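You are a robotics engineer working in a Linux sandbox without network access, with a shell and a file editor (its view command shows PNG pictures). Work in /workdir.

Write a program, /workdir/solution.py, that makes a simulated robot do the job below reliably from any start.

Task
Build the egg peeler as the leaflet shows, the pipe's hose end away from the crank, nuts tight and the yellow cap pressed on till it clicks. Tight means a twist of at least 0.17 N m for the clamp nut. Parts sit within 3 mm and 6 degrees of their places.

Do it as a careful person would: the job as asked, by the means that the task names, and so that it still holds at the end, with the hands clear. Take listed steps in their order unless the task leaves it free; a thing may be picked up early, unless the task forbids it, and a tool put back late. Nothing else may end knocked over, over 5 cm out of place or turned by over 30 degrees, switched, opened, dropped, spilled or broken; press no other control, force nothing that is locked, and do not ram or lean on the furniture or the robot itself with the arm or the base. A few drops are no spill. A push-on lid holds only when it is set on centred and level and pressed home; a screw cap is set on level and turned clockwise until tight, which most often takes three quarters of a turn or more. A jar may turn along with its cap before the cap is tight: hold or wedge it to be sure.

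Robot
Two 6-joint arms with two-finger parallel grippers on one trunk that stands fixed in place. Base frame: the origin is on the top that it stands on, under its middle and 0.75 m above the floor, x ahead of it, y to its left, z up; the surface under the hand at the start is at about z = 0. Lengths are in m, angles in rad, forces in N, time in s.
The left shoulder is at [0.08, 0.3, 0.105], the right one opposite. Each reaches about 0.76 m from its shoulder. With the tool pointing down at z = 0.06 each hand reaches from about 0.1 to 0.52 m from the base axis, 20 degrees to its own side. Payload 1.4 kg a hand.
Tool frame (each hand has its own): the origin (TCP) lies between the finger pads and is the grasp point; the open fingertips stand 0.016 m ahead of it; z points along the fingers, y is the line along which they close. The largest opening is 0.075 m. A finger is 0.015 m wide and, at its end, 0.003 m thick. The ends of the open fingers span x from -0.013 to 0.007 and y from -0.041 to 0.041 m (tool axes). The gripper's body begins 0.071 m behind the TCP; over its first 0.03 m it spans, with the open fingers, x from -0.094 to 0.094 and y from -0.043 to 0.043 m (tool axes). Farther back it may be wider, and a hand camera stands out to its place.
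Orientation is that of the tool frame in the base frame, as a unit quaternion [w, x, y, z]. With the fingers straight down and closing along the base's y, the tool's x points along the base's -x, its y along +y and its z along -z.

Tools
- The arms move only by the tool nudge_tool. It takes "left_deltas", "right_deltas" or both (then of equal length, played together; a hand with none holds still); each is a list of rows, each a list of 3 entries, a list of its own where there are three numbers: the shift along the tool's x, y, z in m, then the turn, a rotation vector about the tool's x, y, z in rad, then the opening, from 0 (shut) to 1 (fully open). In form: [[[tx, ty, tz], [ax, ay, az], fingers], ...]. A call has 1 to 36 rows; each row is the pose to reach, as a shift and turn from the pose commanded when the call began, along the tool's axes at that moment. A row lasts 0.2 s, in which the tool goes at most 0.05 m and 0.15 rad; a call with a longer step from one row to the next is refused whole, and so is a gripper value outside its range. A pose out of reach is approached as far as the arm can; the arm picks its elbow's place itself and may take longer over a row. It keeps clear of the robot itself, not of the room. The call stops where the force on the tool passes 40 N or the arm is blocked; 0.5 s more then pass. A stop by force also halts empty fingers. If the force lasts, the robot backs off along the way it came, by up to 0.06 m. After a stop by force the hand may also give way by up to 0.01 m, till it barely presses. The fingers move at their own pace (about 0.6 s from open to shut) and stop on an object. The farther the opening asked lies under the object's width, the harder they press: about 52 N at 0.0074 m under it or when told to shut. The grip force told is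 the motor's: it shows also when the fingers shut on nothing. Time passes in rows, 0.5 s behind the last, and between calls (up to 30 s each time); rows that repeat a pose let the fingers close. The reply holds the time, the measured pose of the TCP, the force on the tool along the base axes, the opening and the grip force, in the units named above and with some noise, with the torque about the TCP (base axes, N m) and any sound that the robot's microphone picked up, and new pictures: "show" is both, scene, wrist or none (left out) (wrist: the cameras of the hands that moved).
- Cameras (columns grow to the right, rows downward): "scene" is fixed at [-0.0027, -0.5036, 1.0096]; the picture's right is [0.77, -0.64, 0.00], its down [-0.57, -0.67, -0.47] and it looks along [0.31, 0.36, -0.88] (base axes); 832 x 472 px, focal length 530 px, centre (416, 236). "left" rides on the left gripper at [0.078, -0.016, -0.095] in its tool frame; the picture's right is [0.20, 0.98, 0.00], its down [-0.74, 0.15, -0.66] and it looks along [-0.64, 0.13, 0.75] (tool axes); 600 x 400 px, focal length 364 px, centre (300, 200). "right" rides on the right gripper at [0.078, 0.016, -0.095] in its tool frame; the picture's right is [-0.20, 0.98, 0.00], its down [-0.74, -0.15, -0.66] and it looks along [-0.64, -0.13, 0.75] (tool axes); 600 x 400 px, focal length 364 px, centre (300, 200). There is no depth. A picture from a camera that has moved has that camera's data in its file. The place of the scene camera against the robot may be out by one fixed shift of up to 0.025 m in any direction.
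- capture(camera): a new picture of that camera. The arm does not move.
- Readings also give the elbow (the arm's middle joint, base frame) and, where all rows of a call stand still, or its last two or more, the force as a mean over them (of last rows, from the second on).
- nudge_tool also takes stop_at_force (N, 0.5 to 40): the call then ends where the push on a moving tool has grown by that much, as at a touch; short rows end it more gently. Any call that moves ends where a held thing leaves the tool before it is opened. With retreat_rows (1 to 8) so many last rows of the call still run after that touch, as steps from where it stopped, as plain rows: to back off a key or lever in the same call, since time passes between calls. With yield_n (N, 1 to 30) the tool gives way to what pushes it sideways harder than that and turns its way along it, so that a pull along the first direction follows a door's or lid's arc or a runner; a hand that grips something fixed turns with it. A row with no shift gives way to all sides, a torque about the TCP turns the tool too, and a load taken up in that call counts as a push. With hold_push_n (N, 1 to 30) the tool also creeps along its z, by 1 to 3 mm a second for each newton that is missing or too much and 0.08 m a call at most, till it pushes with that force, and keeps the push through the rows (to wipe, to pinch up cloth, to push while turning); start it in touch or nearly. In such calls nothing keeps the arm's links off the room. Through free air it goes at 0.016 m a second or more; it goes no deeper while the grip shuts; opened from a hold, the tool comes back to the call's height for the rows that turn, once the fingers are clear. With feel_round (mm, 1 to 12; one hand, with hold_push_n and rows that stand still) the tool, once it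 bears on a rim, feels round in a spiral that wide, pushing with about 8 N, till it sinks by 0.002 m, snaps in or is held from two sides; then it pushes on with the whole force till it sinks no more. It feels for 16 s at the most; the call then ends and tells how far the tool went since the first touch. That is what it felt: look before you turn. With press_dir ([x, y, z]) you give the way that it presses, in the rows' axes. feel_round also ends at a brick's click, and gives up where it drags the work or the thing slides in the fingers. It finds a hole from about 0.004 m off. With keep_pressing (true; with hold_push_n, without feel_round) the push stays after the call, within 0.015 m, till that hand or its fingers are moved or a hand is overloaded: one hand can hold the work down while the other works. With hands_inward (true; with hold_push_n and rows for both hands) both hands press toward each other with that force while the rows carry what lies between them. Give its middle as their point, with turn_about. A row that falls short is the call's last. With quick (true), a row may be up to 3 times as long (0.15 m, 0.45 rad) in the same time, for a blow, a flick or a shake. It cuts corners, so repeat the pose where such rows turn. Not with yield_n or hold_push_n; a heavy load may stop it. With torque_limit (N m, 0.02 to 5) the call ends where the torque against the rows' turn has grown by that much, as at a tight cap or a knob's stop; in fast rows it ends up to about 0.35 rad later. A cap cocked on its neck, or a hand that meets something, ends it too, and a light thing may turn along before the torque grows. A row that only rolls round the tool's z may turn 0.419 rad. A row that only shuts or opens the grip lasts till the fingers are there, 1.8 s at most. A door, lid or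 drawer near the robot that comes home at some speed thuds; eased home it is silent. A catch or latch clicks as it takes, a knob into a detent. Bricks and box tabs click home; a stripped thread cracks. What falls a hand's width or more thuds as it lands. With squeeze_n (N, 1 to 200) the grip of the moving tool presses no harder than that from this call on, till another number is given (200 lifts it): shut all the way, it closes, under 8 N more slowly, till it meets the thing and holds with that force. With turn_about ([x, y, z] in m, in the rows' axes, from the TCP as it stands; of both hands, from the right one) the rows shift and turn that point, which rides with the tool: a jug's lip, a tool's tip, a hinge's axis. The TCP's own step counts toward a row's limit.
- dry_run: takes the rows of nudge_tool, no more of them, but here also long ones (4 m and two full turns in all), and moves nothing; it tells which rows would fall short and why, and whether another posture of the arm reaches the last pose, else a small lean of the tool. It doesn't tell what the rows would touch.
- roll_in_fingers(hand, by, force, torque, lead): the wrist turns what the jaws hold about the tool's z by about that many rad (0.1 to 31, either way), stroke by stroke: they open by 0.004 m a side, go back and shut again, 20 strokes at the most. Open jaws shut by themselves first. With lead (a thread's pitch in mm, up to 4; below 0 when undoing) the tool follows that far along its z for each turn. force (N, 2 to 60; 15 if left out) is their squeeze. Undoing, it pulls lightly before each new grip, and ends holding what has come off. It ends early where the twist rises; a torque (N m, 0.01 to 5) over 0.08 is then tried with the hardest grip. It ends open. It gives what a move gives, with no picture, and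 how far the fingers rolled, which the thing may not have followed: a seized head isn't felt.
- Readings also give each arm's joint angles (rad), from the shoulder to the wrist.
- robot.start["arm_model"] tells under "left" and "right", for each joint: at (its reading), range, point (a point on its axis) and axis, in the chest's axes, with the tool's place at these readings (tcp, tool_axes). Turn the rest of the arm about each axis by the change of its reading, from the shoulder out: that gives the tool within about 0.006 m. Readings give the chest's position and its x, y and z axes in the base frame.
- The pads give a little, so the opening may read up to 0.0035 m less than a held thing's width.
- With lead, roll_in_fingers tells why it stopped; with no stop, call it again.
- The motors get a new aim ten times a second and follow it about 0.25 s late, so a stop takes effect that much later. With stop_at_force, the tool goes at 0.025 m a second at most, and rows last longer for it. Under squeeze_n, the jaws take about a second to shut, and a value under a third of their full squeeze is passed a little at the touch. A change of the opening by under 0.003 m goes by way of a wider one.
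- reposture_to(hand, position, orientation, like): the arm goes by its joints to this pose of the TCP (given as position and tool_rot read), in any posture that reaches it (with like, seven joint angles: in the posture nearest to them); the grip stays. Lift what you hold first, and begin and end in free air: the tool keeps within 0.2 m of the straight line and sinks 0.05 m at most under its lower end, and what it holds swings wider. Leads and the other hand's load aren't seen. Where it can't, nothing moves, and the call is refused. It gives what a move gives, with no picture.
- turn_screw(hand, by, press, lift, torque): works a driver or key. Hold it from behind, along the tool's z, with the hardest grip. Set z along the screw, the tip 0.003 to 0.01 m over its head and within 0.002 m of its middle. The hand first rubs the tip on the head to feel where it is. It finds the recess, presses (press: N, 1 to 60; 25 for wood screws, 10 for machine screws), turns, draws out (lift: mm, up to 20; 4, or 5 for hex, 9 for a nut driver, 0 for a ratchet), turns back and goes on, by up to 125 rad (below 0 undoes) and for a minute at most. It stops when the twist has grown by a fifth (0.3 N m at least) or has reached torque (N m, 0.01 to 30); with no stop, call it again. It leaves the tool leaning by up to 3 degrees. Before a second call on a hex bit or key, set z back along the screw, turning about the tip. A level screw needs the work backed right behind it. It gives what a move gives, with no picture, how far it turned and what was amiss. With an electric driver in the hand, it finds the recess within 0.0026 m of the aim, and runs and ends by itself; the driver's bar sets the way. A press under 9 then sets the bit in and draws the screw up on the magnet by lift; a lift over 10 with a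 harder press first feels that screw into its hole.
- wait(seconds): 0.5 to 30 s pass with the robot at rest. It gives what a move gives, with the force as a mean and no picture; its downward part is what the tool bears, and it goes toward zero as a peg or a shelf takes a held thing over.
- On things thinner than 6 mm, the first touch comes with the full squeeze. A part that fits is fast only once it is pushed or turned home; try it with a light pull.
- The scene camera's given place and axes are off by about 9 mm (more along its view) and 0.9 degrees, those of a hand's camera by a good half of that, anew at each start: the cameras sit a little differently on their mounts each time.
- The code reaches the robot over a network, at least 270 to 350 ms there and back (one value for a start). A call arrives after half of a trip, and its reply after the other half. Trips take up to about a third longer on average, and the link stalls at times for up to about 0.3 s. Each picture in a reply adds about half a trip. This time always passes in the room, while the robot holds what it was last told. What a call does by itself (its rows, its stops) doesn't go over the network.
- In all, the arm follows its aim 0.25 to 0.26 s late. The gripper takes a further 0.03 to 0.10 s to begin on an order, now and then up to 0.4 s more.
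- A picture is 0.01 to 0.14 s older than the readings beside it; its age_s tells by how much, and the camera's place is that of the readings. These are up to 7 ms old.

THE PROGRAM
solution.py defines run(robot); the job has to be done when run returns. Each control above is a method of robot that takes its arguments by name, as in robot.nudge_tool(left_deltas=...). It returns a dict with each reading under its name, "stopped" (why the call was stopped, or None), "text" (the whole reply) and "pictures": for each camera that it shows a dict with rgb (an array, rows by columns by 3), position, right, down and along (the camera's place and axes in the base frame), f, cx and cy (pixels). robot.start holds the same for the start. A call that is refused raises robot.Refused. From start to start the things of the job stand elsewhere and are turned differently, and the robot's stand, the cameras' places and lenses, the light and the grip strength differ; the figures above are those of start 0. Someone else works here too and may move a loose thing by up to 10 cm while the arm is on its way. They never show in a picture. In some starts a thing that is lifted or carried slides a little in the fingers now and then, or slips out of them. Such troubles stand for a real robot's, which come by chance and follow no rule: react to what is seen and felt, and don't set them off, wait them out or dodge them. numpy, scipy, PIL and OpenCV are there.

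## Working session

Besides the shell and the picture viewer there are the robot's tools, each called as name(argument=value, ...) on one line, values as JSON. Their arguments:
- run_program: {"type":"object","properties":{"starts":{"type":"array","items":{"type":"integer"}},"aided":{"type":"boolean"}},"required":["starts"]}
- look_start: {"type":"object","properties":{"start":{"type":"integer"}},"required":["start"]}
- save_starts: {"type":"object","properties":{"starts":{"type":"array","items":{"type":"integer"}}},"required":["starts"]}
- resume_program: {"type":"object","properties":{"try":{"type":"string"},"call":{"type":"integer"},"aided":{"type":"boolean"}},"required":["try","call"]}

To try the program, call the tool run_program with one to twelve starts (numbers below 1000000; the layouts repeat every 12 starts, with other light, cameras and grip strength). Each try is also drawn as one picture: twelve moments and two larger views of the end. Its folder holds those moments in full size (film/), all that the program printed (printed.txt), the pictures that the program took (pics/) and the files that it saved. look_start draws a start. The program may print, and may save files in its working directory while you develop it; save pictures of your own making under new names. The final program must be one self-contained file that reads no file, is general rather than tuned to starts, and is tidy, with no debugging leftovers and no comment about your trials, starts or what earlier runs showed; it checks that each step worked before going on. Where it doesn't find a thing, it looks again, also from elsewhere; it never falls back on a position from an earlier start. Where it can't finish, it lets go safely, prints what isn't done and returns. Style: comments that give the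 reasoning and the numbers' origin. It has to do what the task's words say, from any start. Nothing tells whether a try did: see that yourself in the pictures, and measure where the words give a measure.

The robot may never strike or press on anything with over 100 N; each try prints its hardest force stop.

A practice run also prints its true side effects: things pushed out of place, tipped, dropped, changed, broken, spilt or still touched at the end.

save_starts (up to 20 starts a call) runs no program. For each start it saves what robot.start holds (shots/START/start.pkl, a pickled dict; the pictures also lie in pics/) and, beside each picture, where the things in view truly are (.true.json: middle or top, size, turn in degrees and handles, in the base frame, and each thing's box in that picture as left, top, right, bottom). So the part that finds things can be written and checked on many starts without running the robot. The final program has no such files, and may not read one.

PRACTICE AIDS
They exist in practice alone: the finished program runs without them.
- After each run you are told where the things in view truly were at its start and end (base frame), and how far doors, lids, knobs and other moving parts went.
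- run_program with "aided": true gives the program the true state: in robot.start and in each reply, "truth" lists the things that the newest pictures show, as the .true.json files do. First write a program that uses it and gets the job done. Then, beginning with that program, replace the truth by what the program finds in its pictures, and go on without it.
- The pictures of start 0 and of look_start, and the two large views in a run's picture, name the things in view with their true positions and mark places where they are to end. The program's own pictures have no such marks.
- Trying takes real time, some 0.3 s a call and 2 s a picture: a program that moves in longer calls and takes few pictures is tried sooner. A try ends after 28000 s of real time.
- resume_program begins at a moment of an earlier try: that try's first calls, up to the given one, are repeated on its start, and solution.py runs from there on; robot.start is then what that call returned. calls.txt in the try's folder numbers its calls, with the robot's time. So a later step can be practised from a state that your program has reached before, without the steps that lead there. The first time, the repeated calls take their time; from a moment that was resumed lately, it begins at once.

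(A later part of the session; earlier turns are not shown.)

View /workdir/v/m0.png

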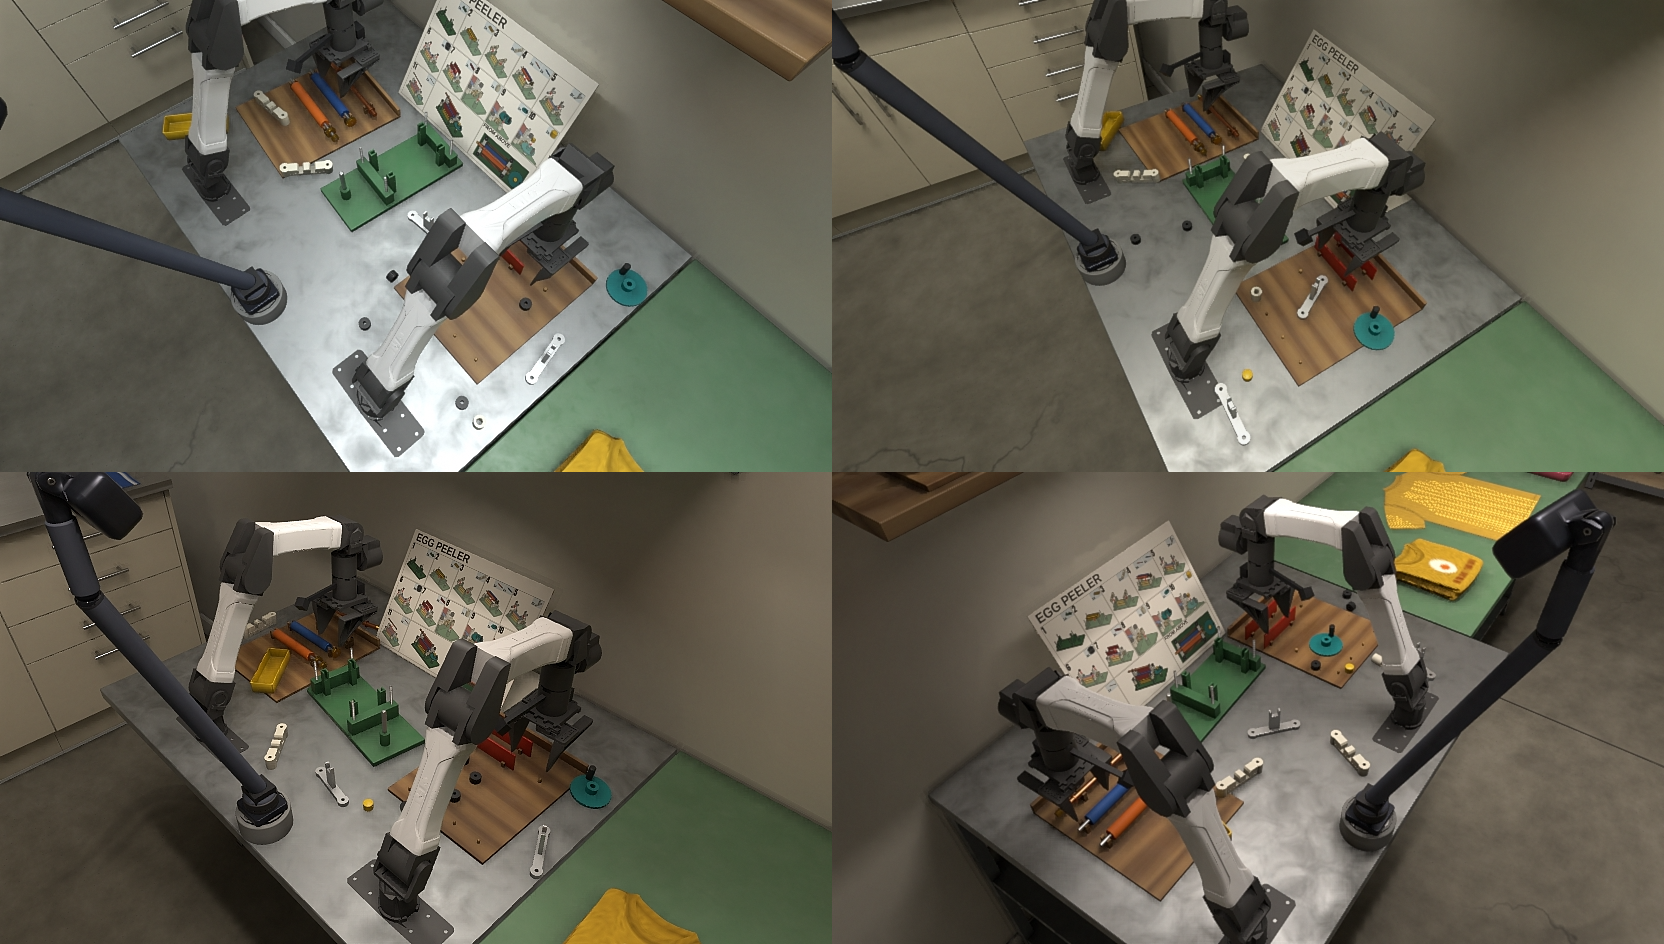

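View /workdir/v/m1.png

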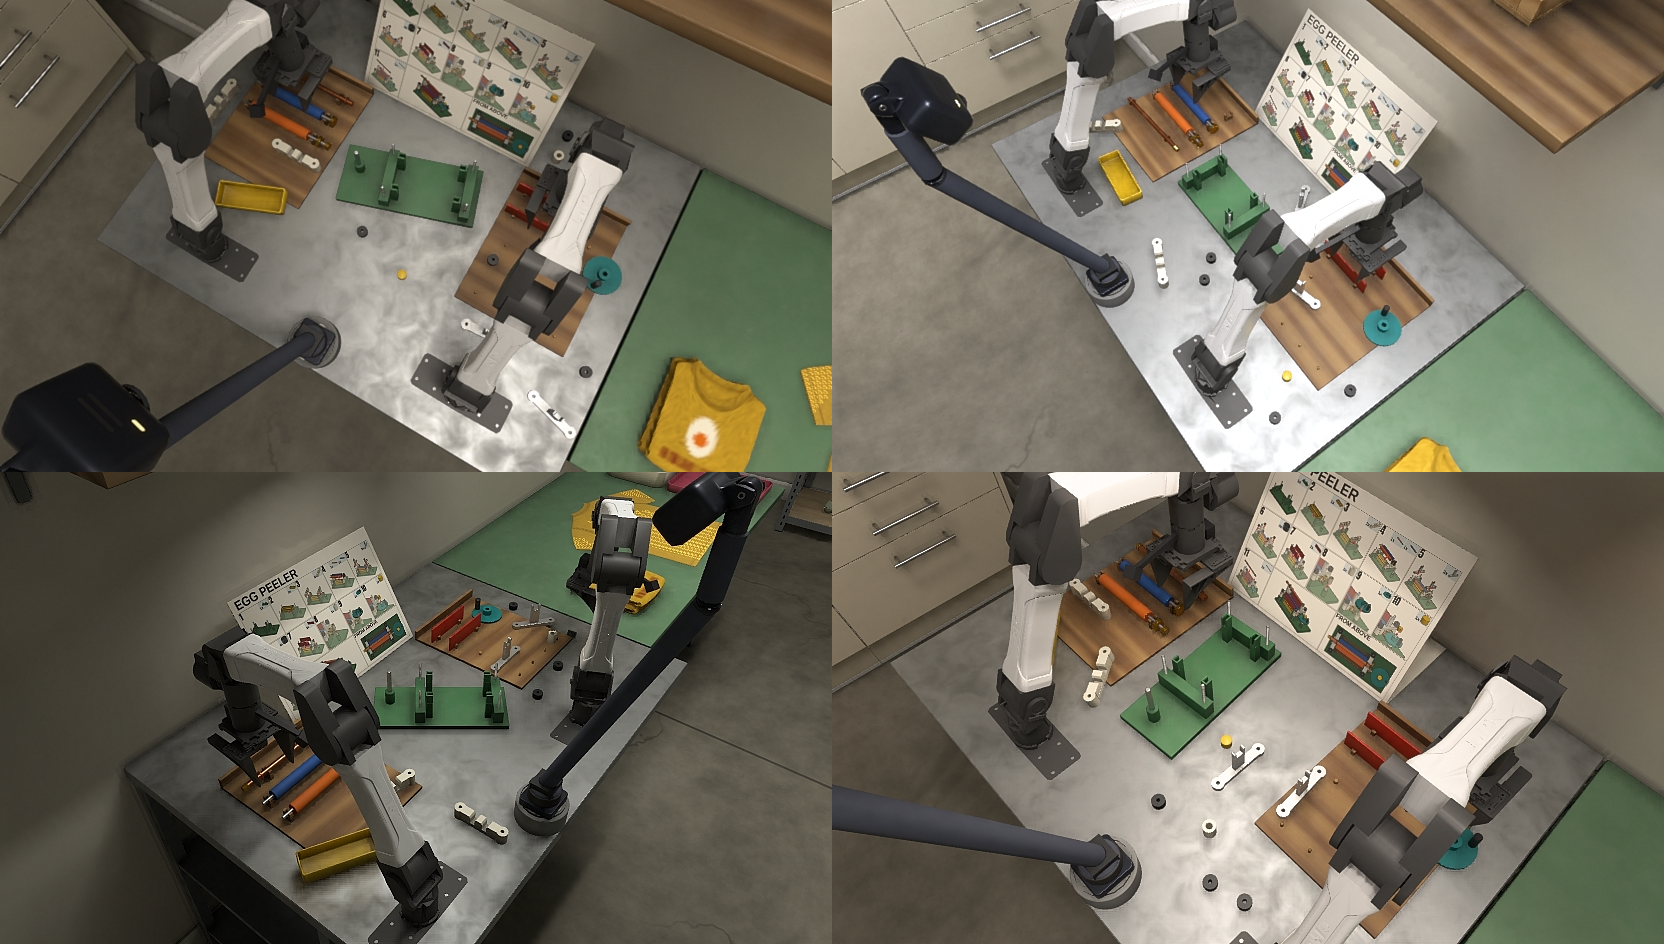

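View /workdir/v/m2.png

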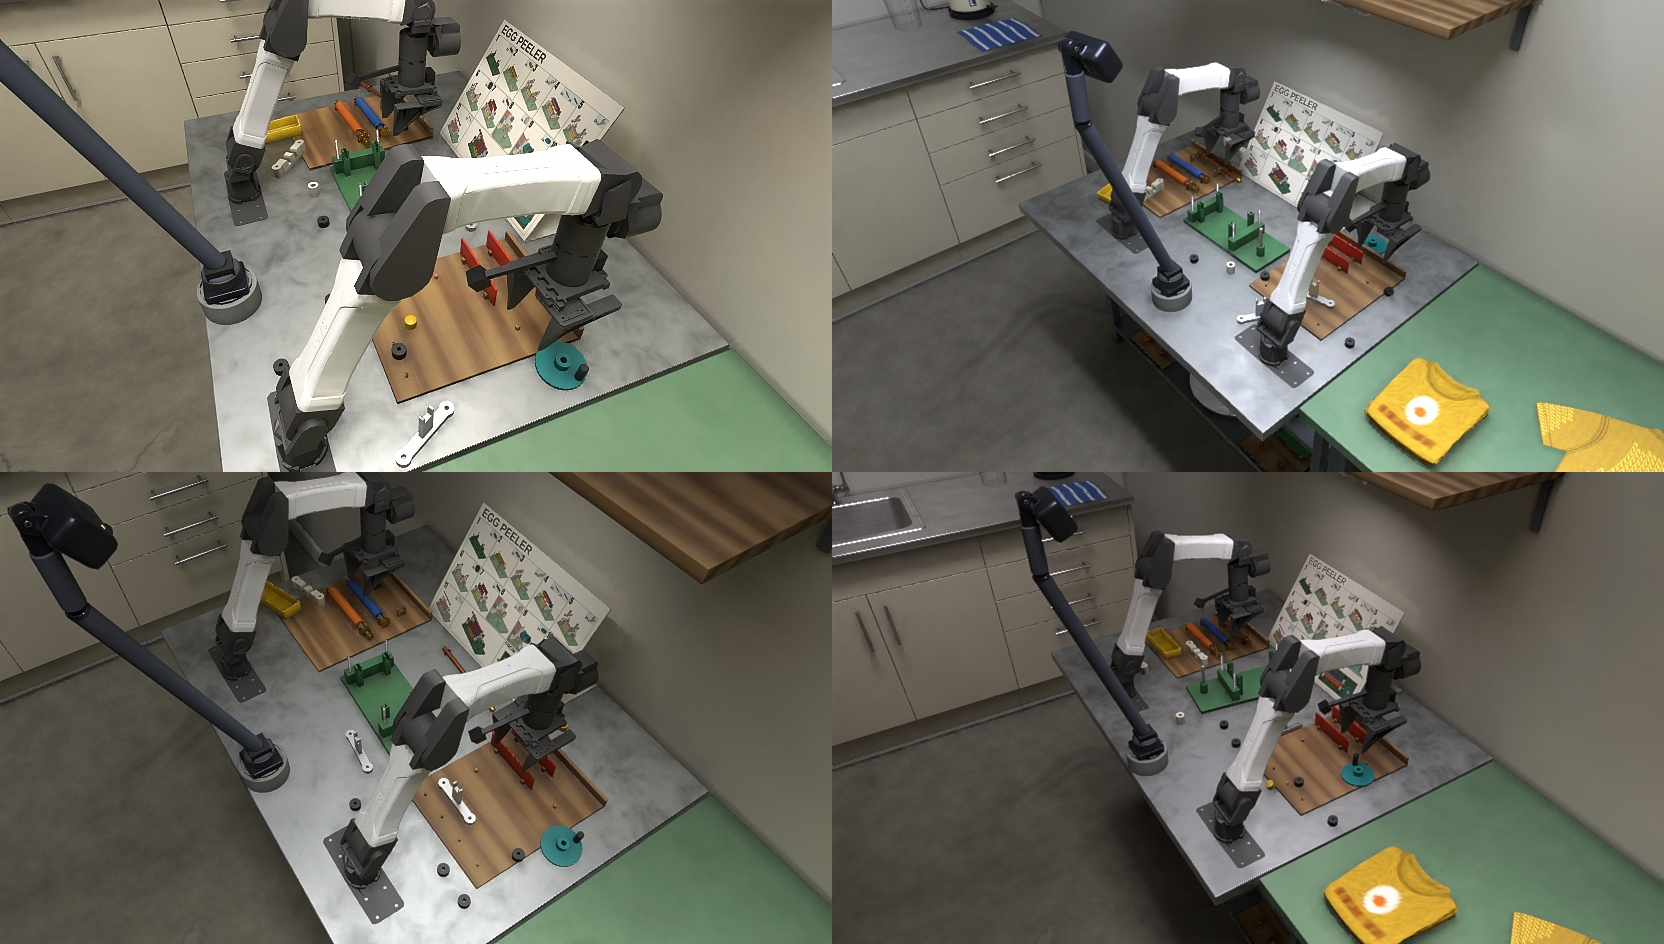

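```bash
cd /workdir; cat > kin.py <<'EOF'
import numpy as np, pickle
from scipy.spatial.transform import Rotation as Rot
def q2R(q): return Rot.from_quat([q[1],q[2],q[3],q[0]]).as_matrix()
def ray(p,u,v):
    d=np.array(p['along'])+np.array(p['right'])*(u-p['cx'])/p['f']+np.array(p['down'])*(v-p['cy'])/p['f']
    return d
def onz(p,u,v,z=0):
    d=ray(p,u,v); o=np.array(p['position']); return o+d*(z-o[2])/d[2]
EOF
python3 -c "
from kin import *
d=pickle.load(open('shots/0/start.pkl','rb'))
p=d['pictures']['scene']
print(onz(p,400,92),onz(p,513,190))
for z in [.15,.2,.25,.3]: print(onz(p,598,84,z))
d=pickle.load(open('shots/7/start.pkl','rb'))
p=d['pictures']['scene']
print(onz(p,1233-832,580-472),onz(p,1392-832,703-472))
for z in [.15,.2,.25,.3]: print(onz(p,1477-832,557-472,z))
"
cat > solution.py <<'EOF'
import numpy as np, os, sys, pickle, time
from scipy.spatial.transform import Rotation as Rot
def q2R(q): return Rot.from_quat([q[1],q[2],q[3],q[0]]).as_matrix()
def down(yaw=0,pitch=0):
    return Rot.from_euler('z',yaw).as_matrix()@Rot.from_euler('y',-pitch).as_matrix()@np.diag([-1.,1,-1])
def run(robot):
    print(os.getcwd(), os.listdir('.'), os.path.exists('/workdir/kin.py'), os.cpu_count())
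    print([a for a in dir(robot) if not a.startswith('_')])
    print(robot.start.get('truth'))
    cmd={h:(np.array(robot.start[h+'_position']),q2R(robot.start[h+'_tool_rot'])) for h in ('left','right')}
    def go(h,p,R,g=1.0,show='none'):
        p=np.array(p,float)
        p0,R0=cmd[h]
        d=R0.T@(p-p0); w=Rot.from_matrix(R0.T@R).as_rotvec()
        n=int(max(1,np.ceil(np.linalg.norm(d)/0.04),np.ceil(np.linalg.norm(w)/0.14)))
        rows=[[list(d*k/n),list(w*k/n),g] for k in list(range(1,n+1))+[n,n]]
        t=time.time()
        r=robot.nudge_tool(**{h+'_deltas':rows},show=show)
        cmd[h]=(p,R)
        print('go',h,p,'err',np.round(np.array(r[h+'_position'])-p,4),np.round(np.degrees(Rot.from_matrix(q2R(r[h+'_tool_rot'])@R.T).as_rotvec()),2),r['stopped'],time.time()-t)
        return r
    r=go('right',[0.36,-0.25,0.28],down(),show='both')
    print(r['text']); print(r.keys())
    for z,x in ((0.27,0.50),(0.20,0.48),(0.14,0.46)):
      for y in (-0.10,0.0,0.10,0.2):
        if y==-0.10: go('right',[0.42,-0.10,0.3],down(0.0,0.3))
        if y==0.2 and z==0.27: go('left',[0.3,0.45,0.3],down())
        r=go('right',[x,y,z+0.04],down(0.2,0.5),show='wrist')
    go('right',[0.36,-0.25,0.35],down(),show='both')
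EOF
```

```text
[0.58277087 0.25759065 0.        ] [ 0.59223304 -0.1368559   0.        ]
[ 0.84104469 -0.11477423  0.15      ]
[ 0.79196694 -0.1373909   0.2       ]
[ 0.74288919 -0.16000757  0.25      ]
[ 0.69381144 -0.18262424  0.3       ]
[0.55881485 0.32327879 0.        ] [ 0.55410057 -0.11266695  0.        ]
[ 0.82412433 -0.06031061  0.15      ]
[ 0.76763102 -0.07931287  0.2       ]
[ 0.7111377  -0.09831512  0.25      ]
[ 0.65464438 -0.11731738  0.3       ]
```

run_program(starts=[0], aided=true)

```text
start 0: the program ran to its end; ended at 37 s after 18 calls; force stops 0; side effects: none; picture: runs/002_start0/film.png
truly, at the start (base frame, m): peeler frame middle [0.383, 0.065, 0.053], turned 176.0 degrees; shell pan middle [0.114, 0.478, 0.014], turned -31.0 degrees; bearing block middle [0.278, 0.402, 0.021], turned 6.0 degrees; bearing block middle [0.245, 0.201, 0.018], turned -122.0 degrees; drive roller middle [0.351, 0.334, 0.026], turned -95.0 degrees; idle roller middle [0.407, 0.339, 0.026], turned -95.0 degrees; spray pipe middle [0.463, 0.328, 0.028], turned -95.0 degrees; bearing clamp middle [0.36, -0.087, 0.032], turned -174.0 degrees; side guard middle [0.435, -0.22, 0.031], turned -90.0 degrees; bearing clamp middle [0.351, -0.44, 0.032], turned 102.0 degrees; side guard middle [0.49, -0.22, 0.031], turned -90.0 degrees; spacer middle [0.176, -0.447, 0.013], turned -59.0 degrees; crank wheel middle [0.583, -0.442, 0.02], turned 58.0 degrees; clamp nut middle [0.176, -0.402, 0.007], turned 164.0 degrees; clamp nut middle [0.396, -0.341, 0.015], turned 111.0 degrees; clamp nut middle [0.232, -0.126, 0.011], turned -174.0 degrees
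truly, at the end (base frame, m): peeler frame middle [0.383, 0.066, 0.053], turned 176.0 degrees; shell pan middle [0.114, 0.478, 0.014], turned -31.0 degrees; bearing block middle [0.278, 0.402, 0.021], turned 6.0 degrees; bearing block middle [0.245, 0.201, 0.018], turned -122.0 degrees; drive roller middle [0.351, 0.334, 0.026], turned -95.0 degrees; idle roller middle [0.407, 0.339, 0.026], turned -95.0 degrees; spray pipe middle [0.463, 0.328, 0.028], turned -95.0 degrees; bearing clamp middle [0.36, -0.087, 0.032], turned -174.0 degrees; side guard middle [0.435, -0.22, 0.031], turned -90.0 degrees; bearing clamp middle [0.351, -0.44, 0.032], turned 102.0 degrees; side guard middle [0.482, -0.074, 0.021], turned -94.0 degrees; spacer middle [0.176, -0.447, 0.013], turned -59.0 degrees; crank wheel middle [0.583, -0.442, 0.02], turned 58.0 degrees; clamp nut middle [0.176, -0.402, 0.007], turned 164.0 degrees; clamp nut middle [0.396, -0.341, 0.015], turned 111.0 degrees; clamp nut middle [0.232, -0.126, 0.011], turned -174.0 degrees
ach, approached as far as the arm can: row 2 (row 2: joint 4 at its end (1 is at the shoulder); short by 0.034 m and 0.0 rad)
right joints allow a turn about the tool's z of: [2.094, -2.094]
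chest position: [0.0, 0.0001, 0.1049]
chest axes: [[1.0, 0.0, 0.0], [0.0, 1.0, 0.0], [0.0, 0.0, 1.0]]
dict_keys(['stopped', 'text', 't', 'left_position', 'left_tool_rot', 'left_contact_force', 'left_wrist_torque', 'left_finger_gap', 'left_gripper_force', 'left_joint angles', 'left_elbow', 'right_position', 'right_tool_rot', 'right_contact_force', 'right_wrist_torque', 'right_finger_gap', 'right_gripper_force', 'right_joint angles', 'right_elbow', 'right hand out of reach, approached as far as the arm can', "right joints allow a turn about the tool's z of", 'chest position', 'chest axes', 'truth', 'pictures'])
go right [ 0.42 -0.1   0.3 ] err [ 0.0293 -0.0378 -0.13  ] [0.23 1.32 0.03] None 1.774317741394043
go right [ 0.5  -0.1   0.31] err [ 0.0291 -0.0373 -0.1342] [-0.18  1.54 -0.21] None 1.8362390995025635
go right [0.5  0.   0.31] err [ 0.0373 -0.1085 -0.1259] [ 1.09 -1.19  0.05] None 1.4193933010101318
go right [0.5  0.1  0.31] err [ 0.0404 -0.2033 -0.1301] [ 1.12 -1.41  0.04] None 1.805328130722046
go left [0.3  0.45 0.3 ] err [ 0.0721 -0.1147 -0.1427] [-0.23  1.26  0.  ] None 1.1185874938964844
go right [0.5  0.2  0.31] err [ 0.0343 -0.3016 -0.1402] [0.27 0.88 0.12] None 1.3434529304504395
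go right [ 0.42 -0.1   0.3 ] err [ 0.0274 -0.3054 -0.1318] [-0.31  0.75 -0.28] None 2.454214572906494
go right [ 0.48 -0.1   0.24] err [ 0.0263 -0.3045 -0.1294] [-0.03  0.6   0.04] None 2.1401655673980713
go right [0.48 0.   0.24] err [ 0.0254 -0.3038 -0.1332] [0.33 1.11 0.27] None 1.8457982540130615
go right [0.48 0.1  0.24] err [ 0.0255 -0.3035 -0.1314] [0.34 0.75 0.38] None 1.7203571796417236
go right [0.48 0.2  0.24] err [ 0.0251 -0.3034 -0.1304] [0.37 0.75 0.27] None 2.0100934505462646
go right [ 0.42 -0.1   0.3 ] err [ 0.026  -0.3054 -0.1317] [ 0.13  0.86 -0.1 ] None 1.6816163063049316
go right [ 0.46 -0.1   0.18] err [ 0.0262 -0.3036 -0.1292] [-0.03  0.6   0.04] None 2.2853963375091553
go right [0.46 0.   0.18] err [ 0.0255 -0.3028 -0.1341] [0.41 1.12 0.4 ] None 2.246657133102417
go right [0.46 0.1  0.18] err [ 0.0252 -0.3031 -0.1312] [0.35 0.89 0.26] None 3.584907054901123
go right [0.46 0.2  0.18] err [ 0.0444 -0.3683 -0.1186] [-9.28 -2.79 -7.58] None 3.151216506958008
go right [ 0.36 -0.25  0.35] err [ 0.0604 -0.1769 -0.18  ] [ 0.46 -8.72  2.87] None 3.406188488006592
```

```bash
cd /workdir; ls runs/002_start0 runs/002_start0/pics runs/002_start0/film; head -c 6000 runs/002_start0/printed.txt | cut -c1-900; cat runs/002_start0/calls.txt | cut -c1-300
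```

```text
runs/002_start0:
calls.txt
film
film.png
pics
printed.txt
solution.py

runs/002_start0/film:
00_0s.png
01_1s.png
02_1s.png
03_7s.png
04_14s.png
05_20s.png
06_20s.png
07_25s.png
08_31s.png
09_36s.png
10_36s.png
11_37s.png

runs/002_start0/pics:
000_left.json
000_left.png
000_right.json
000_right.png
000_scene.json
000_scene.png
001_right.json
001_right.png
001_scene.json
001_scene.png
003_right.json
003_right.png
004_right.json
004_right.png
006_right.json
006_right.png
008_right.json
008_right.png
011_right.json
011_right.png
012_right.json
012_right.png
013_right.json
013_right.png
015_right.json
015_right.png
018_right.json
018_right.png
019_right.json
019_right.png
020_right.json
020_right.png
022_right.json
022_right.png
023_right.json
023_right.png
023_scene.json
023_scene.png
/workdir/runs/002_start0 ['.link', 'solution.py', 'printed.txt', 'pics'] True 2
['Refused', 'start']
[{'name': 'peeler frame', 'centre': [0.383, 0.065, 0.053], 'size': [0.3, 0.13, 0.105], 'yaw': 176.0, 'tilt': 0, 'foot_top_z': [0.0, 0.105]}, {'name': 'shell pan', 'centre': [0.114, 0.478, 0.014], 'size': [0.144, 0.054, 0.028], 'yaw': -31.0, 'tilt': 0, 'foot_top_z': [0.0, 0.028]}, {'name': 'bearing block', 'centre': [0.278, 0.402, 0.021], 'size': [0.022, 0.116, 0.026], 'yaw': 6.0, 'tilt': 0, 'foot_top_z': [0.008, 0.034]}, {'name': 'bearing block', 'centre': [0.245, 0.201, 0.018], 'size': [0.022, 0.116, 0.026], 'yaw': -122.0, 'tilt': 10, 'foot_top_z': [-0.001, 0.037]}, {'name': 'drive roller', 'centre': [0.351, 0.334, 0.026], 'size': [0.226, 0.024, 0.024], 'yaw': -95.0, 'tilt': 11, 'foot_top_z': [0.012, 0.04]}, {'name': 'idle roller', 'centre': [0.407, 0.339, 0.026], 'size': [0.205, 0.024, 0.024], 'yaw': -95.0, 'tilt': 11, 'foot_top_z': [0.012, 0.04]}, {'name': 'spray pipe', 'centre':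 [0.4
go right [ 0.36 -0.25  0.28] err [ 0.0328 -0.0381 -0.1313] [0.23 0.69 0.23] None 1.8731780052185059
t: 1.1
left_position: [0.3966, 0.2966, 0.1128]
left_tool_rot: [-0.012, 0.001, 1.0, -0.003]
left_contact_force: [0.0, 0.3, 0.9]
left_wrist_torque: [0.02, -0.02, -0.01]
left_finger_gap: 0.0749
left_gripper_force: 0.1
left_joint angles: [0.007, 0.449, 0.0, 1.326, 1.391, 1.566, 0.007]
left_elbow: [0.1924, 0.3013, 0.3456]
right_position: [0.3928, -0.2881, 0.1487]
right_tool_rot: [-0.006, -0.002, 1.0, 0.002]
right_contact_force: [-0.9, 0.2, -0.2]
right_wrist_torque: [0.01, -0.04, 0.02]
right_finger_gap: 0.0747
right_gripper_force: 0.0
right_joint angles: [0.03, 0.435, 0.0, 1.201, 1.518, 1.566, 0.026]
right_elbow: [0.192, -0.298, 0.3451]
right hand out of reach, approached as far as the arm can: row 2 (row 2: joint 4 at its end (1 is at the shoulder); short by 0.034 m and 0.0 rad)
right joints allow a turn about the tool's z of: [2.094, -2.094]
chest position: [0.0, 0.0001, 0.1049]
chest axes: [[1.0, 0.0, 0.0], [0.0, 1.0, 0.0], [0.0, 0.0, 1.0]]
dict_keys(['stopped', 'text', 't', 'left_position', 'left_tool_rot', 'left_contact_force', 'left_wrist_torque', 'left_finger_gap', 'left_gripper_force', 'left_joint angles', 'left_elbow', 'right_position', 'right_tool_rot', 'right_contact_force', 'right_wrist_torque', 'right_finger_gap', 'right_gripper_force', 'right_joint angles', 'right_elbow', 'right hand out of reach, approached as far as the arm can', "right joints allow a turn about the tool's z of", 'chest position', 'chest axes', 'truth', 'pictures'])
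go right [ 0.42 -0.1   0.3 ] err [ 0.0293 -0.0378 -0.13  ] [0.23 1.32 0.03] None 1.774317741394043
go right [ 0.5  -0.1   0.31] err [ 0.0291 -0.0373 -0.1342] [-0.18  1.54 -0.21] None 1.8362390995025635
go right [0.5  0.   0.31] err [ 0.0373 -0.1085 -0.1259] [ 1.09 -1.19  0.05] None 1.4193933010101318
go right [0.5  0.1  0.31] err [ 0.0404 -0.2033 -0.1301] [ 1.12 -1.41  0.04] None 1.805328130722046
go left [0.3  0.45 0.3 ] err [ 0.0721 -0.1147 -0.1427] [-0.23  1.26  0.  ] None 1.1185874938964844
go right [0.5  0.2  0.31] err [ 0.0343 -0.3016 -0.1402] [0.27 0.88 0.12] None 1.3434529304504395
go right [ 0.42 -0.1   0.3 ] err [ 0.0274 -0.3054 -0.1318] [-0.31  0.75 -0.28] None 2.454214572906494
go right [ 0.48 -0.1   0.24] err [ 0.0263 -0.3045 -0.1294] [-0.03  0.6   0.04] None 2.1401655673980713
go right [0.48 0.   0.24] err [ 0.0254 -0.3038 -0.1332] [0.33 1.11 0.27] None 1.8457982540130615
go right [0.48 0.1  0.24] err [ 0.0255 -0.3035 -0.1314] [0.34 0.75 0.38] None 1.7203571796417236
go right [0.48 0.2  0.24] err [ 0.0251 -0.3034 -0.1304] [0.37 0.75 0.27] None 2.0100934505462646
go right [ 0.42 -0.1   0.3 ] err [ 0.026  -0.3054 -0.1317] [ 0.13  0.86 -0.1 ] None 1.6816163063049316
go right [ 0.46 -0.1   0.18] err [ 0.0262 -0.3036 -0.1292] [-0.03  0.6   0.04] None 2.2853963375091553
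go right [0.46 0.   0.18] err [ 0.0255 -0.3028 -0.1341] [0.41 1.12 0.4 ] None 2.246657133102417
go right [0.46 0.1  0.18] err [ 0.0252 -0.3031 -0.1312] [0.35 0.89 0.26] None 3.584907054901123
go right [0.46 0.2  0.18] err [ 0.0444 -0.3683 -0.1186] [-9.28 -2.79 -7.58] None 3.151216506958008
go right [ 0.36 -0.25  0.35] err [ 0.0604 -0.1769 -0.18  ] [ 0.46 -8.72  2.87] None 3.406188488006592
1 1.1 s nudge_tool
2 3.8 s nudge_tool
3 5.6 s nudge_tool
4 6.9 s nudge_tool
5 8.1 s nudge_tool
6 9.6 s nudge_tool
7 10.7 s nudge_tool
8 13.7 s nudge_tool
9 15.6 s nudge_tool
10 17.6 s nudge_tool
11 19.7 s nudge_tool
12 21.7 s nudge_tool
13 24.8 s nudge_tool
14 26.9 s nudge_tool
15 29.0 s nudge_tool
16 31.0 s nudge_tool
17 33.1 s nudge_tool
18 36.1 s nudge_tool
```

View /workdir/runs/002_start0/film.png

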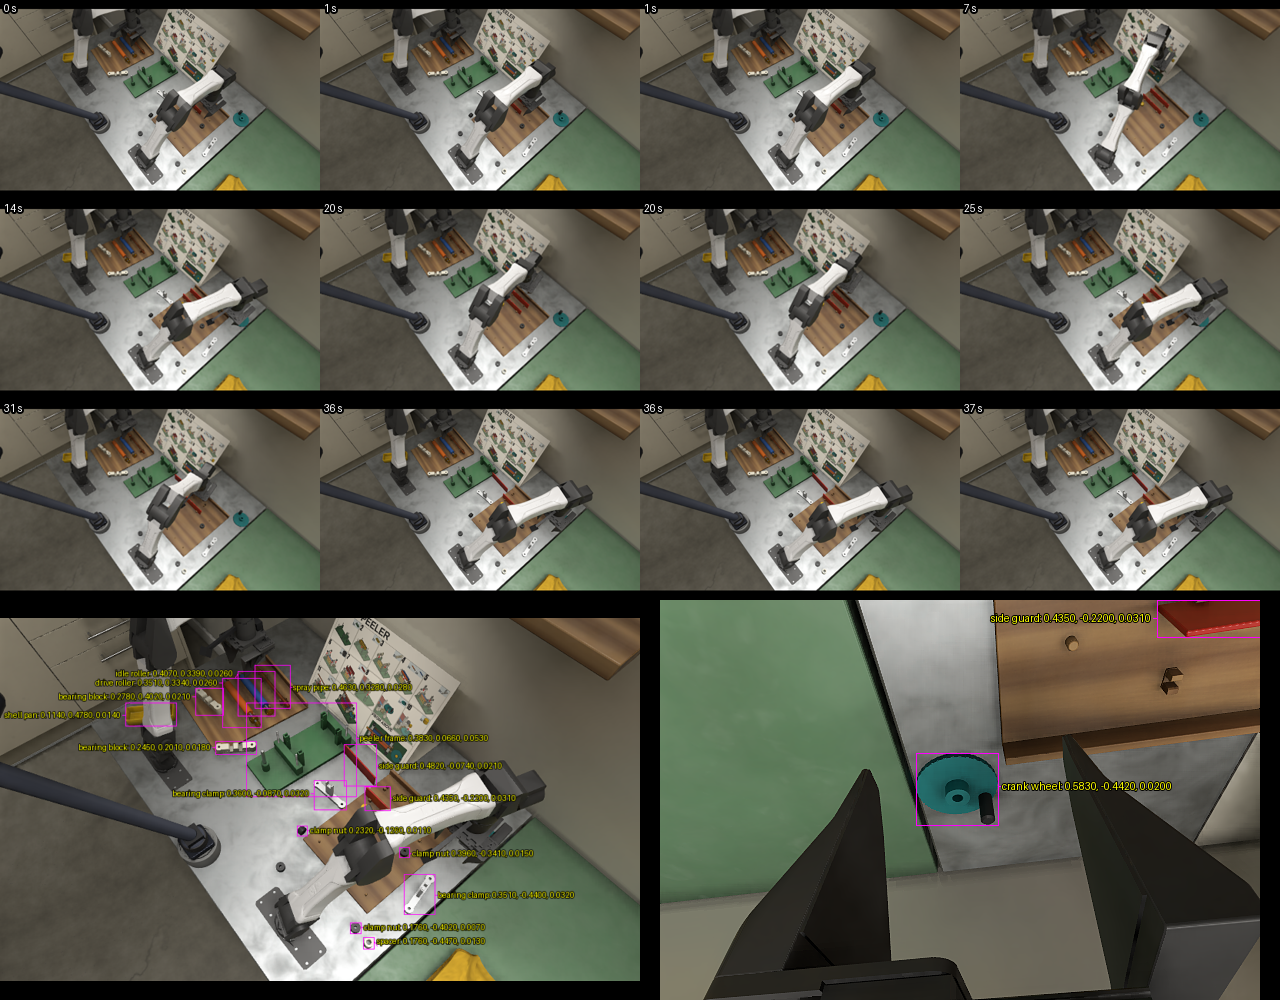

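```bash
cd /workdir; cat >> kin.py <<'EOF'
def rv(w): return Rot.from_rotvec(w).as_matrix()
def Rz(a): c,s=np.cos(a),np.sin(a); return np.array([[c,-s,0],[s,c,0],[0,0,1.]])
def Ry(a): c,s=np.cos(a),np.sin(a); return np.array([[c,0,s],[0,1.,0],[-s,0,c]])
def Rx(a): c,s=np.cos(a),np.sin(a); return np.array([[1.,0,0],[0,c,-s],[0,s,c]])
DOWN=np.diag([-1.,1,-1])
def down(yaw=0,pitch=0): return Rz(yaw)@Ry(-pitch)@DOWN
class Kin:
    def __init__(s,start,h):
        m=start['arm_model'][h]; idx=[0,1,3,4,5,6]
        c=np.array(start['chest position'])
        s.at=np.array(m['at'])[idx]; s.rng=np.array(m['range'])[idx]
        s.pt=np.array(m['point'])[idx]+c; s.ax=np.array(m['axis'])[idx]; s.ax/=np.linalg.norm(s.ax,axis=1)[:,None]
        s.tcp=np.array(m['tcp'])+c; s.R=np.array(m['tool_axes']).T
    def fk(s,q):
        R=np.eye(3); t=np.zeros(3); P=[];A=[]
        for i in range(6):
            P.append(R@s.pt[i]+t); A.append(R@s.ax[i])
            Ri=rv(s.ax[i]*(q[i]-s.at[i]))
            t=t+R@(s.pt[i]-Ri@s.pt[i]); R=R@Ri
        return R@s.tcp+t,R@s.R,np.array(P),np.array(A)
    def ik(s,p,R,q=None):
        if q is None:
            q=s.at.copy(); az=np.arctan2(p[1]-s.pt[0][1],p[0]-s.pt[0][0]); q[0]=az*s.ax[0][2]
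        for it in range(60):
            p0,R0,P,A=s.fk(q)
            e=np.r_[p-p0,0.2*Rot.from_matrix(R@R0.T).as_rotvec()]
            if np.linalg.norm(e)<1e-5: break
            J=np.r_[np.cross(A,p0-P).T,0.2*A.T]
            dq=np.linalg.solve(J.T@J+1e-5*np.eye(6),J.T@e); dq*=min(1,0.4/np.abs(dq).max())
            q=q+dq
        return q,np.linalg.norm(e),np.min(np.minimum(q-s.rng[:,0],s.rng[:,1]-q))
EOF
python3 -c "
from kin import *
np.set_printoptions(precision=4,suppress=True,linewidth=150)
d=pickle.load(open('shots/0/start.pkl','rb'))
k=Kin(d,'right')
print(k.R, q2R(d['right_tool_rot']))
print(k.fk(np.array([0.03, 0.435, 1.201, 1.518, 1.566, 0.026]))[0])
for q in ([0,0,0,0,np.pi/2,0],[0,0,np.pi/2,np.pi/2,np.pi/2,0]):
  print(*k.fk(np.array(q)),sep='\n')
for pitch in (0,0.1,0.2,0.4,0.7,1.0,1.57):
  print('pitch',pitch)
  for r in np.arange(0.08,0.7,0.04):
    ok=[z for z in np.arange(0,0.5,0.01) if (lambda o:o[1]<1e-4 and o[2]>0)(k.ik(np.array([0.06+r,-0.3,z]),down(0,pitch)))]
    print('  r %.2f'%r, (round(min(ok),2),round(max(ok),2)) if ok else None,end='')
  print()
"

```

```text
[[-0.9996 -0.0002 -0.0285]
 [-0.0003  1.      0.0034]
 [ 0.0285  0.0034 -0.9996]] [[-0.9996  0.0001 -0.028 ]
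 [-0.0001  1.      0.004 ]
 [ 0.028   0.004  -0.9996]]
[ 0.3925 -0.288   0.1485]
[ 0.064  -0.2999  0.8543]
[[ 1.     -0.      0.    ]
 [ 0.      1.     -0.0001]
 [-0.      0.0001  1.    ]]
[[ 0.06   -0.2999  0.064 ]
 [ 0.08   -0.2998  0.1049]
 [ 0.08   -0.2998  0.3689]
 [ 0.02   -0.2998  0.6139]
 [-0.0195 -0.2999  0.6879]
 [ 0.02   -0.2999  0.7233]]
[[ 0.      0.      1.    ]
 [ 0.      1.      0.    ]
 [ 0.      1.      0.    ]
 [ 0.      1.      0.    ]
 [ 1.     -0.      0.    ]
 [ 0.     -0.0001  1.    ]]
[ 0.2811 -0.2999  0.1886]
[[-1.      0.0001 -0.    ]
 [ 0.      1.     -0.0001]
 [ 0.     -0.0001 -1.    ]]
[[ 0.06   -0.2999  0.064 ]
 [ 0.08   -0.2998  0.1049]
 [ 0.08   -0.2998  0.3689]
 [ 0.325  -0.2998  0.4289]
 [ 0.3646 -0.2999  0.3549]
 [ 0.325  -0.2999  0.3196]]
[[ 0.      0.      1.    ]
 [ 0.      1.      0.    ]
 [ 0.      1.      0.    ]
 [ 0.      1.     -0.    ]
 [-1.      0.     -0.    ]
 [-0.     -0.0001 -1.    ]]
pitch 0
  r 0.08 (np.float64(0.0), np.float64(0.13))  r 0.12 (np.float64(0.0), np.float64(0.15))  r 0.16 (np.float64(0.0), np.float64(0.17))  r 0.20 (np.float64(0.0), np.float64(0.17))  r 0.24 (np.float64(0.0), np.float64(0.17))  r 0.28 (np.float64(0.0), np.float64(0.17))  r 0.32 (np.float64(0.0), np.float64(0.16))  r 0.36 (np.float64(0.0), np.float64(0.14))  r 0.40 (np.float64(0.0), np.float64(0.11))  r 0.44 (np.float64(0.0), np.float64(0.06))  r 0.48 None  r 0.52 None  r 0.56 None  r 0.60 None  r 0.64 None  r 0.68 None
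pitch 0.1
  r 0.08 (np.float64(0.0), np.float64(0.14))  r 0.12 (np.float64(0.0), np.float64(0.17))  r 0.16 (np.float64(0.0), np.float64(0.18))  r 0.20 (np.float64(0.0), np.float64(0.19))  r 0.24 (np.float64(0.0), np.float64(0.2))  r 0.28 (np.float64(0.0), np.float64(0.19))  r 0.32 (np.float64(0.0), np.float64(0.18))  r 0.36 (np.float64(0.0), np.float64(0.17))  r 0.40 (np.float64(0.0), np.float64(0.14))  r 0.44 (np.float64(0.0), np.float64(0.11))  r 0.48 (np.float64(0.0), np.float64(0.04))  r 0.52 None  r 0.56 None  r 0.60 None  r 0.64 None  r 0.68 None
pitch 0.2
  r 0.08 (np.float64(0.0), np.float64(0.15))  r 0.12 (np.float64(0.0), np.float64(0.18))  r 0.16 (np.float64(0.0), np.float64(0.2))  r 0.20 (np.float64(0.0), np.float64(0.21))  r 0.24 (np.float64(0.0), np.float64(0.22))  r 0.28 (np.float64(0.0), np.float64(0.22))  r 0.32 (np.float64(0.0), np.float64(0.21))  r 0.36 (np.float64(0.0), np.float64(0.2))  r 0.40 (np.float64(0.0), np.float64(0.18))  r 0.44 (np.float64(0.0), np.float64(0.14))  r 0.48 (np.float64(0.0), np.float64(0.1))  r 0.52 (np.float64(0.0), np.float64(0.0))  r 0.56 None  r 0.60 None  r 0.64 None  r 0.68 None
pitch 0.4
  r 0.08 (np.float64(0.0), np.float64(0.18))  r 0.12 (np.float64(0.0), np.float64(0.21))  r 0.16 (np.float64(0.0), np.float64(0.24))  r 0.20 (np.float64(0.0), np.float64(0.26))  r 0.24 (np.float64(0.0), np.float64(0.27))  r 0.28 (np.float64(0.0), np.float64(0.27))  r 0.32 (np.float64(0.0), np.float64(0.27))  r 0.36 (np.float64(0.0), np.float64(0.26))  r 0.40 (np.float64(0.0), np.float64(0.24))  r 0.44 (np.float64(0.0), np.float64(0.22))  r 0.48 (np.float64(0.0), np.float64(0.18))  r 0.52 (np.float64(0.0), np.float64(0.12))  r 0.56 (np.float64(0.0), np.float64(0.03))  r 0.60 None  r 0.64 None  r 0.68 None
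pitch 0.7
  r 0.08 (np.float64(0.06), np.float64(0.24))  r 0.12 (np.float64(0.0), np.float64(0.28))  r 0.16 (np.float64(0.0), np.float64(0.31))  r 0.20 (np.float64(0.0), np.float64(0.33))  r 0.24 (np.float64(0.0), np.float64(0.34))  r 0.28 (np.float64(0.0), np.float64(0.35))  r 0.32 (np.float64(0.0), np.float64(0.35))  r 0.36 (np.float64(0.0), np.float64(0.34))  r 0.40 (np.float64(0.0), np.float64(0.33))  r 0.44 (np.float64(0.0), np.float64(0.31))  r 0.48 (np.float64(0.0), np.float64(0.28))  r 0.52 (np.float64(0.0), np.float64(0.24))  r 0.56 (np.float64(0.0), np.float64(0.19))  r 0.60 (np.float64(0.0), np.float64(0.12))  r 0.64 (np.float64(0.0), np.float64(0.02))  r 0.68 None
pitch 1.0
  r 0.08 (np.float64(0.16), np.float64(0.33))  r 0.12 (np.float64(0.12), np.float64(0.37))  r 0.16 (np.float64(0.07), np.float64(0.4))  r 0.20 (np.float64(0.03), np.float64(0.42))  r 0.24 (np.float64(0.02), np.float64(0.43))  r 0.28 (np.float64(0.0), np.float64(0.43))  r 0.32 (np.float64(0.0), np.float64(0.43))  r 0.36 (np.float64(0.0), np.float64(0.42))  r 0.40 (np.float64(0.0), np.float64(0.41))  r 0.44 (np.float64(0.0), np.float64(0.39))  r 0.48 (np.float64(0.0), np.float64(0.37))  r 0.52 (np.float64(0.0), np.float64(0.34))  r 0.56 (np.float64(0.0), np.float64(0.3))  r 0.60 (np.float64(0.0), np.float64(0.26))  r 0.64 (np.float64(0.0), np.float64(0.2))  r 0.68 (np.float64(0.0), np.float64(0.12))
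pitch 1.57
  r 0.08 (np.float64(0.31), np.float64(0.49))  r 0.12 (np.float64(0.29), np.float64(0.49))  r 0.16 (np.float64(0.27), np.float64(0.49))  r 0.20 (np.float64(0.22), np.float64(0.49))  r 0.24 (np.float64(0.15), np.float64(0.49))  r 0.28 (np.float64(0.15), np.float64(0.49))  r 0.32 (np.float64(0.13), np.float64(0.49))  r 0.36 (np.float64(0.09), np.float64(0.49))  r 0.40 (np.float64(0.08), np.float64(0.49))  r 0.44 (np.float64(0.06), np.float64(0.49))  r 0.48 (np.float64(0.04), np.float64(0.49))  r 0.52 (np.float64(0.0), np.float64(0.49))  r 0.56 (np.float64(0.0), np.float64(0.48))  r 0.60 (np.float64(0.0), np.float64(0.44))  r 0.64 (np.float64(0.0), np.float64(0.41))  r 0.68 (np.float64(0.0), np.float64(0.36))
```

```bash
cd /workdir; cat > dev.py <<'EOF'
from kin import *
import time
np.set_printoptions(precision=4,suppress=True,linewidth=170)
class Dev:
    def __init__(s,robot):
        s.r=robot; s.last=robot.start
        st=robot.start if 'arm_model' in robot.start else pickle.load(open('/workdir/shots/0/start.pkl','rb'))
        s.k={h:Kin(st,h) for h in ('left','right')}
        s.cmd={h:s.meas(h) for h in ('left','right')}
        s.g={'left':1.0,'right':1.0}; s.log=[]
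    def meas(s,h): return np.array(s.last[h+'_position']),q2R(s.last[h+'_tool_rot'])
    def q(s,h): return np.array(s.last[h+'_joint angles'])[[0,1,3,4,5,6]]
    def go(s,h,p,R,g=None,show='none',step=0.04,hold=2,quiet=False,**kw):
        p=np.array(p,float)
        if g is not None: s.g[h]=g
        p0,R0=s.cmd[h]
        d=R0.T@(p-p0); w=Rot.from_matrix(R0.T@R).as_rotvec()
        n=int(max(1,np.ceil(np.linalg.norm(d)/step),np.ceil(np.linalg.norm(w)/0.14)))
        q=s.q(h)
        for k in range(1,n+1):
            q,e,m=s.k[h].ik(p0+R0@d*k/n,R0@rv(w*k/n),q)
            if e>1e-4 or m<0.005: print('UNREACHABLE',h,p,k,n,q); return None
        rows=[[list(d*k/n),list(w*k/n),s.g[h]] for k in list(range(1,n+1))+[n]*hold]
        r=s.r.nudge_tool(**{h+'_deltas':rows},show=show,**kw); s.last=r
        s.cmd[h]=(p,R); pm,Rm=s.meas(h)
        if not quiet: print('go',h,p,'err',np.round((pm-p)*1000,1),np.round(np.degrees(Rot.from_matrix(Rm@R.T).as_rotvec()),2),'F',r[h+'_contact_force'],'gap',r[h+'_finger_gap'],r['stopped'] or '',[k for k in r if 'reach' in k or 'sound' in k])
        if r['stopped'] or any('reach' in k for k in r): print(r['text']); s.cmd[h]=(pm,Rm)
        if show!='none': s.log.append(r)
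        return r
    def save(s,name='log.pkl'): pickle.dump(s.log,open(name,'wb'))
def campose(h,campos,yaw,pitch):
    R=down(yaw,pitch); return np.array(campos)-R@np.array([0.078,-0.016 if h=='left' else 0.016,-0.095]),R
EOF
cat > solution.py <<'EOF'
import sys; sys.path.insert(0,'/workdir')
from dev import *
def run(robot):
    D=Dev(robot)
    D.go('right',[0.40,-0.27,0.24],down(0,0.7))
    D.go('left',[0.40,0.29,0.24],down(0,0.7))
    for h,ys in (('right',(-0.06,0.06)),('left',(0.19,))):
        sg=1 if h=='right' else -1
        D.go(h,*campose(h,[0.36,ys[0],0.36],0.2*sg,0.8),show='wrist')
        for y in ys:
            for x,z in ((0.49,0.34),(0.465,0.275),(0.44,0.21)):
                D.go(h,*campose(h,[x,y,z],0.2*sg,0.85),show='wrist')
        D.go(h,[0.40,-0.27*sg,0.28],down(0,0.7))
    D.save()
EOF
```

```text
(no output)
```

run_program(starts=[0], aided=true)

```text
start 0: the program ran to its end; ended at 18 s after 7 calls; force stops 0; side effects: none; picture: runs/003_start0/film.png
truly, at the start (base frame, m): peeler frame middle [0.383, 0.065, 0.053], turned 176.0 degrees; shell pan middle [0.114, 0.478, 0.014], turned -31.0 degrees; bearing block middle [0.278, 0.402, 0.021], turned 6.0 degrees; bearing block middle [0.245, 0.201, 0.018], turned -122.0 degrees; drive roller middle [0.351, 0.334, 0.026], turned -95.0 degrees; idle roller middle [0.407, 0.339, 0.026], turned -95.0 degrees; spray pipe middle [0.463, 0.328, 0.028], turned -95.0 degrees; bearing clamp middle [0.36, -0.087, 0.032], turned -174.0 degrees; side guard middle [0.435, -0.22, 0.031], turned -90.0 degrees; bearing clamp middle [0.351, -0.44, 0.032], turned 102.0 degrees; side guard middle [0.49, -0.22, 0.031], turned -90.0 degrees; spacer middle [0.176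, -0.447, 0.013], turned -59.0 degrees; crank wheel middle [0.583, -0.442, 0.02], turned 58.0 degrees; clamp nut middle [0.176, -0.402, 0.007], turned 164.0 degrees; clamp nut middle [0.396, -0.341, 0.015], turned 111.0 degrees; clamp nut middle [0.232, -0.126, 0.011], turned -174.0 degrees
truly, at the end (base frame, m): peeler frame middle [0.383, 0.065, 0.053], turned 176.0 degrees; shell pan middle [0.114, 0.478, 0.014], turned -31.0 degrees; bearing block middle [0.278, 0.402, 0.021], turned 6.0 degrees; bearing block middle [0.245, 0.201, 0.018], turned -122.0 degrees; drive roller middle [0.351, 0.334, 0.026], turned -95.0 degrees; idle roller middle [0.407, 0.339, 0.026], turned -95.0 degrees; spray pipe middle [0.463, 0.328, 0.028], turned -95.0 degrees; bearing clamp middle [0.36, -0.087, 0.032], turned -174.0 degrees; side guard middle [0.435, -0.22, 0.031], turned -90.0 degrees; bearing clamp middle [0.351, -0.44, 0.032], turned 102.0 degrees; side guard middle [0.49, -0.22, 0.031], turned -90.0 degrees; spacer middle [0.176, -0.447, 0.013], turned -59.0 degrees; crank wheel middle [0.583, -0.442, 0.02], turned 58.0 degrees; clamp nut middle [0.176, -0.402, 0.007], turned 164.0 degrees; clamp nut middle [0.396, -0.341, 0.015], turned 111.0 degrees; spindle cap middle [0.402, -0.184, 0.016], turned 34.0 degrees
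go right [ 0.4  -0.27  0.24] err [ 0.  -0.5 -2.6] [-0.08  0.38  0.22] F [0.8, -0.3, 0.7] gap 0.0747  []
go left [0.4  0.29 0.24] err [-0.7 -1.1 -0.8] [0.11 0.12 0.04] F [0.7, 0.1, 0.8] gap 0.0749  []
UNREACHABLE right [ 0.4832 -0.0513  0.3498] 6 7 [0.5554 0.4652 0.5704 1.352  1.8381 0.2777]
UNREACHABLE right [ 0.6136 -0.0513  0.3359] 6 9 [0.3927 0.5697 0.5608 1.2223 1.7534 0.1843]
UNREACHABLE right [ 0.5886 -0.0513  0.2709] 7 8 [0.4601 0.9365 0.0126 1.3793 1.7789 0.1957]
go right [ 0.5636 -0.0513  0.2059] err [-0.1 -0.2  1.1] [ 0.29 -0.07 -0.11] F [-2.4, -1.4, -0.4] gap 0.0747  []
UNREACHABLE right [0.6136 0.0687 0.3359] 1 5 [0.5436 1.0076 0.05   1.2624 1.8265 0.2315]
UNREACHABLE right [0.5886 0.0687 0.2709] 1 4 [0.558  0.8951 0.3106 1.1174 1.8371 0.2418]
UNREACHABLE right [0.5636 0.0687 0.2059] 2 3 [0.6472 0.8306 0.5456 0.9626 1.9014 0.3054]
go right [ 0.4  -0.27  0.28] err [-0.1 -0.4 -0.4] [-0.03 -0.03 -0.25] F [0.1, 0.9, 1.1] gap 0.0747  []
UNREACHABLE left [0.4832 0.1813 0.3498] 5 5 [ 0.2921  0.7391 -0.1295  1.7253  1.637   0.0637]
UNREACHABLE left [0.6136 0.1813 0.3359] 5 7 [ 0.1825  0.8799 -0.1329  1.5774  1.5974  0.0293]
go left [0.5886 0.1813 0.2709] err [-0.1  1.5  0.3] [ 0.02 -0.06  0.27] F [-3.4, 1.0, -2.5] gap 0.0749  []
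go left [0.5636 0.1813 0.2059] err [ 1.2  0.3 -1.7] [ 0.08  0.15 -0.1 ] F [1.7, 0.0, 1.0] gap 0.0749  []
go left [0.4  0.27 0.28] err [ 1.8 -2.1 -0.5] [ 0.12  0.23 -0.32] F [0.4, 0.2, 0.1] gap 0.0749  []
```

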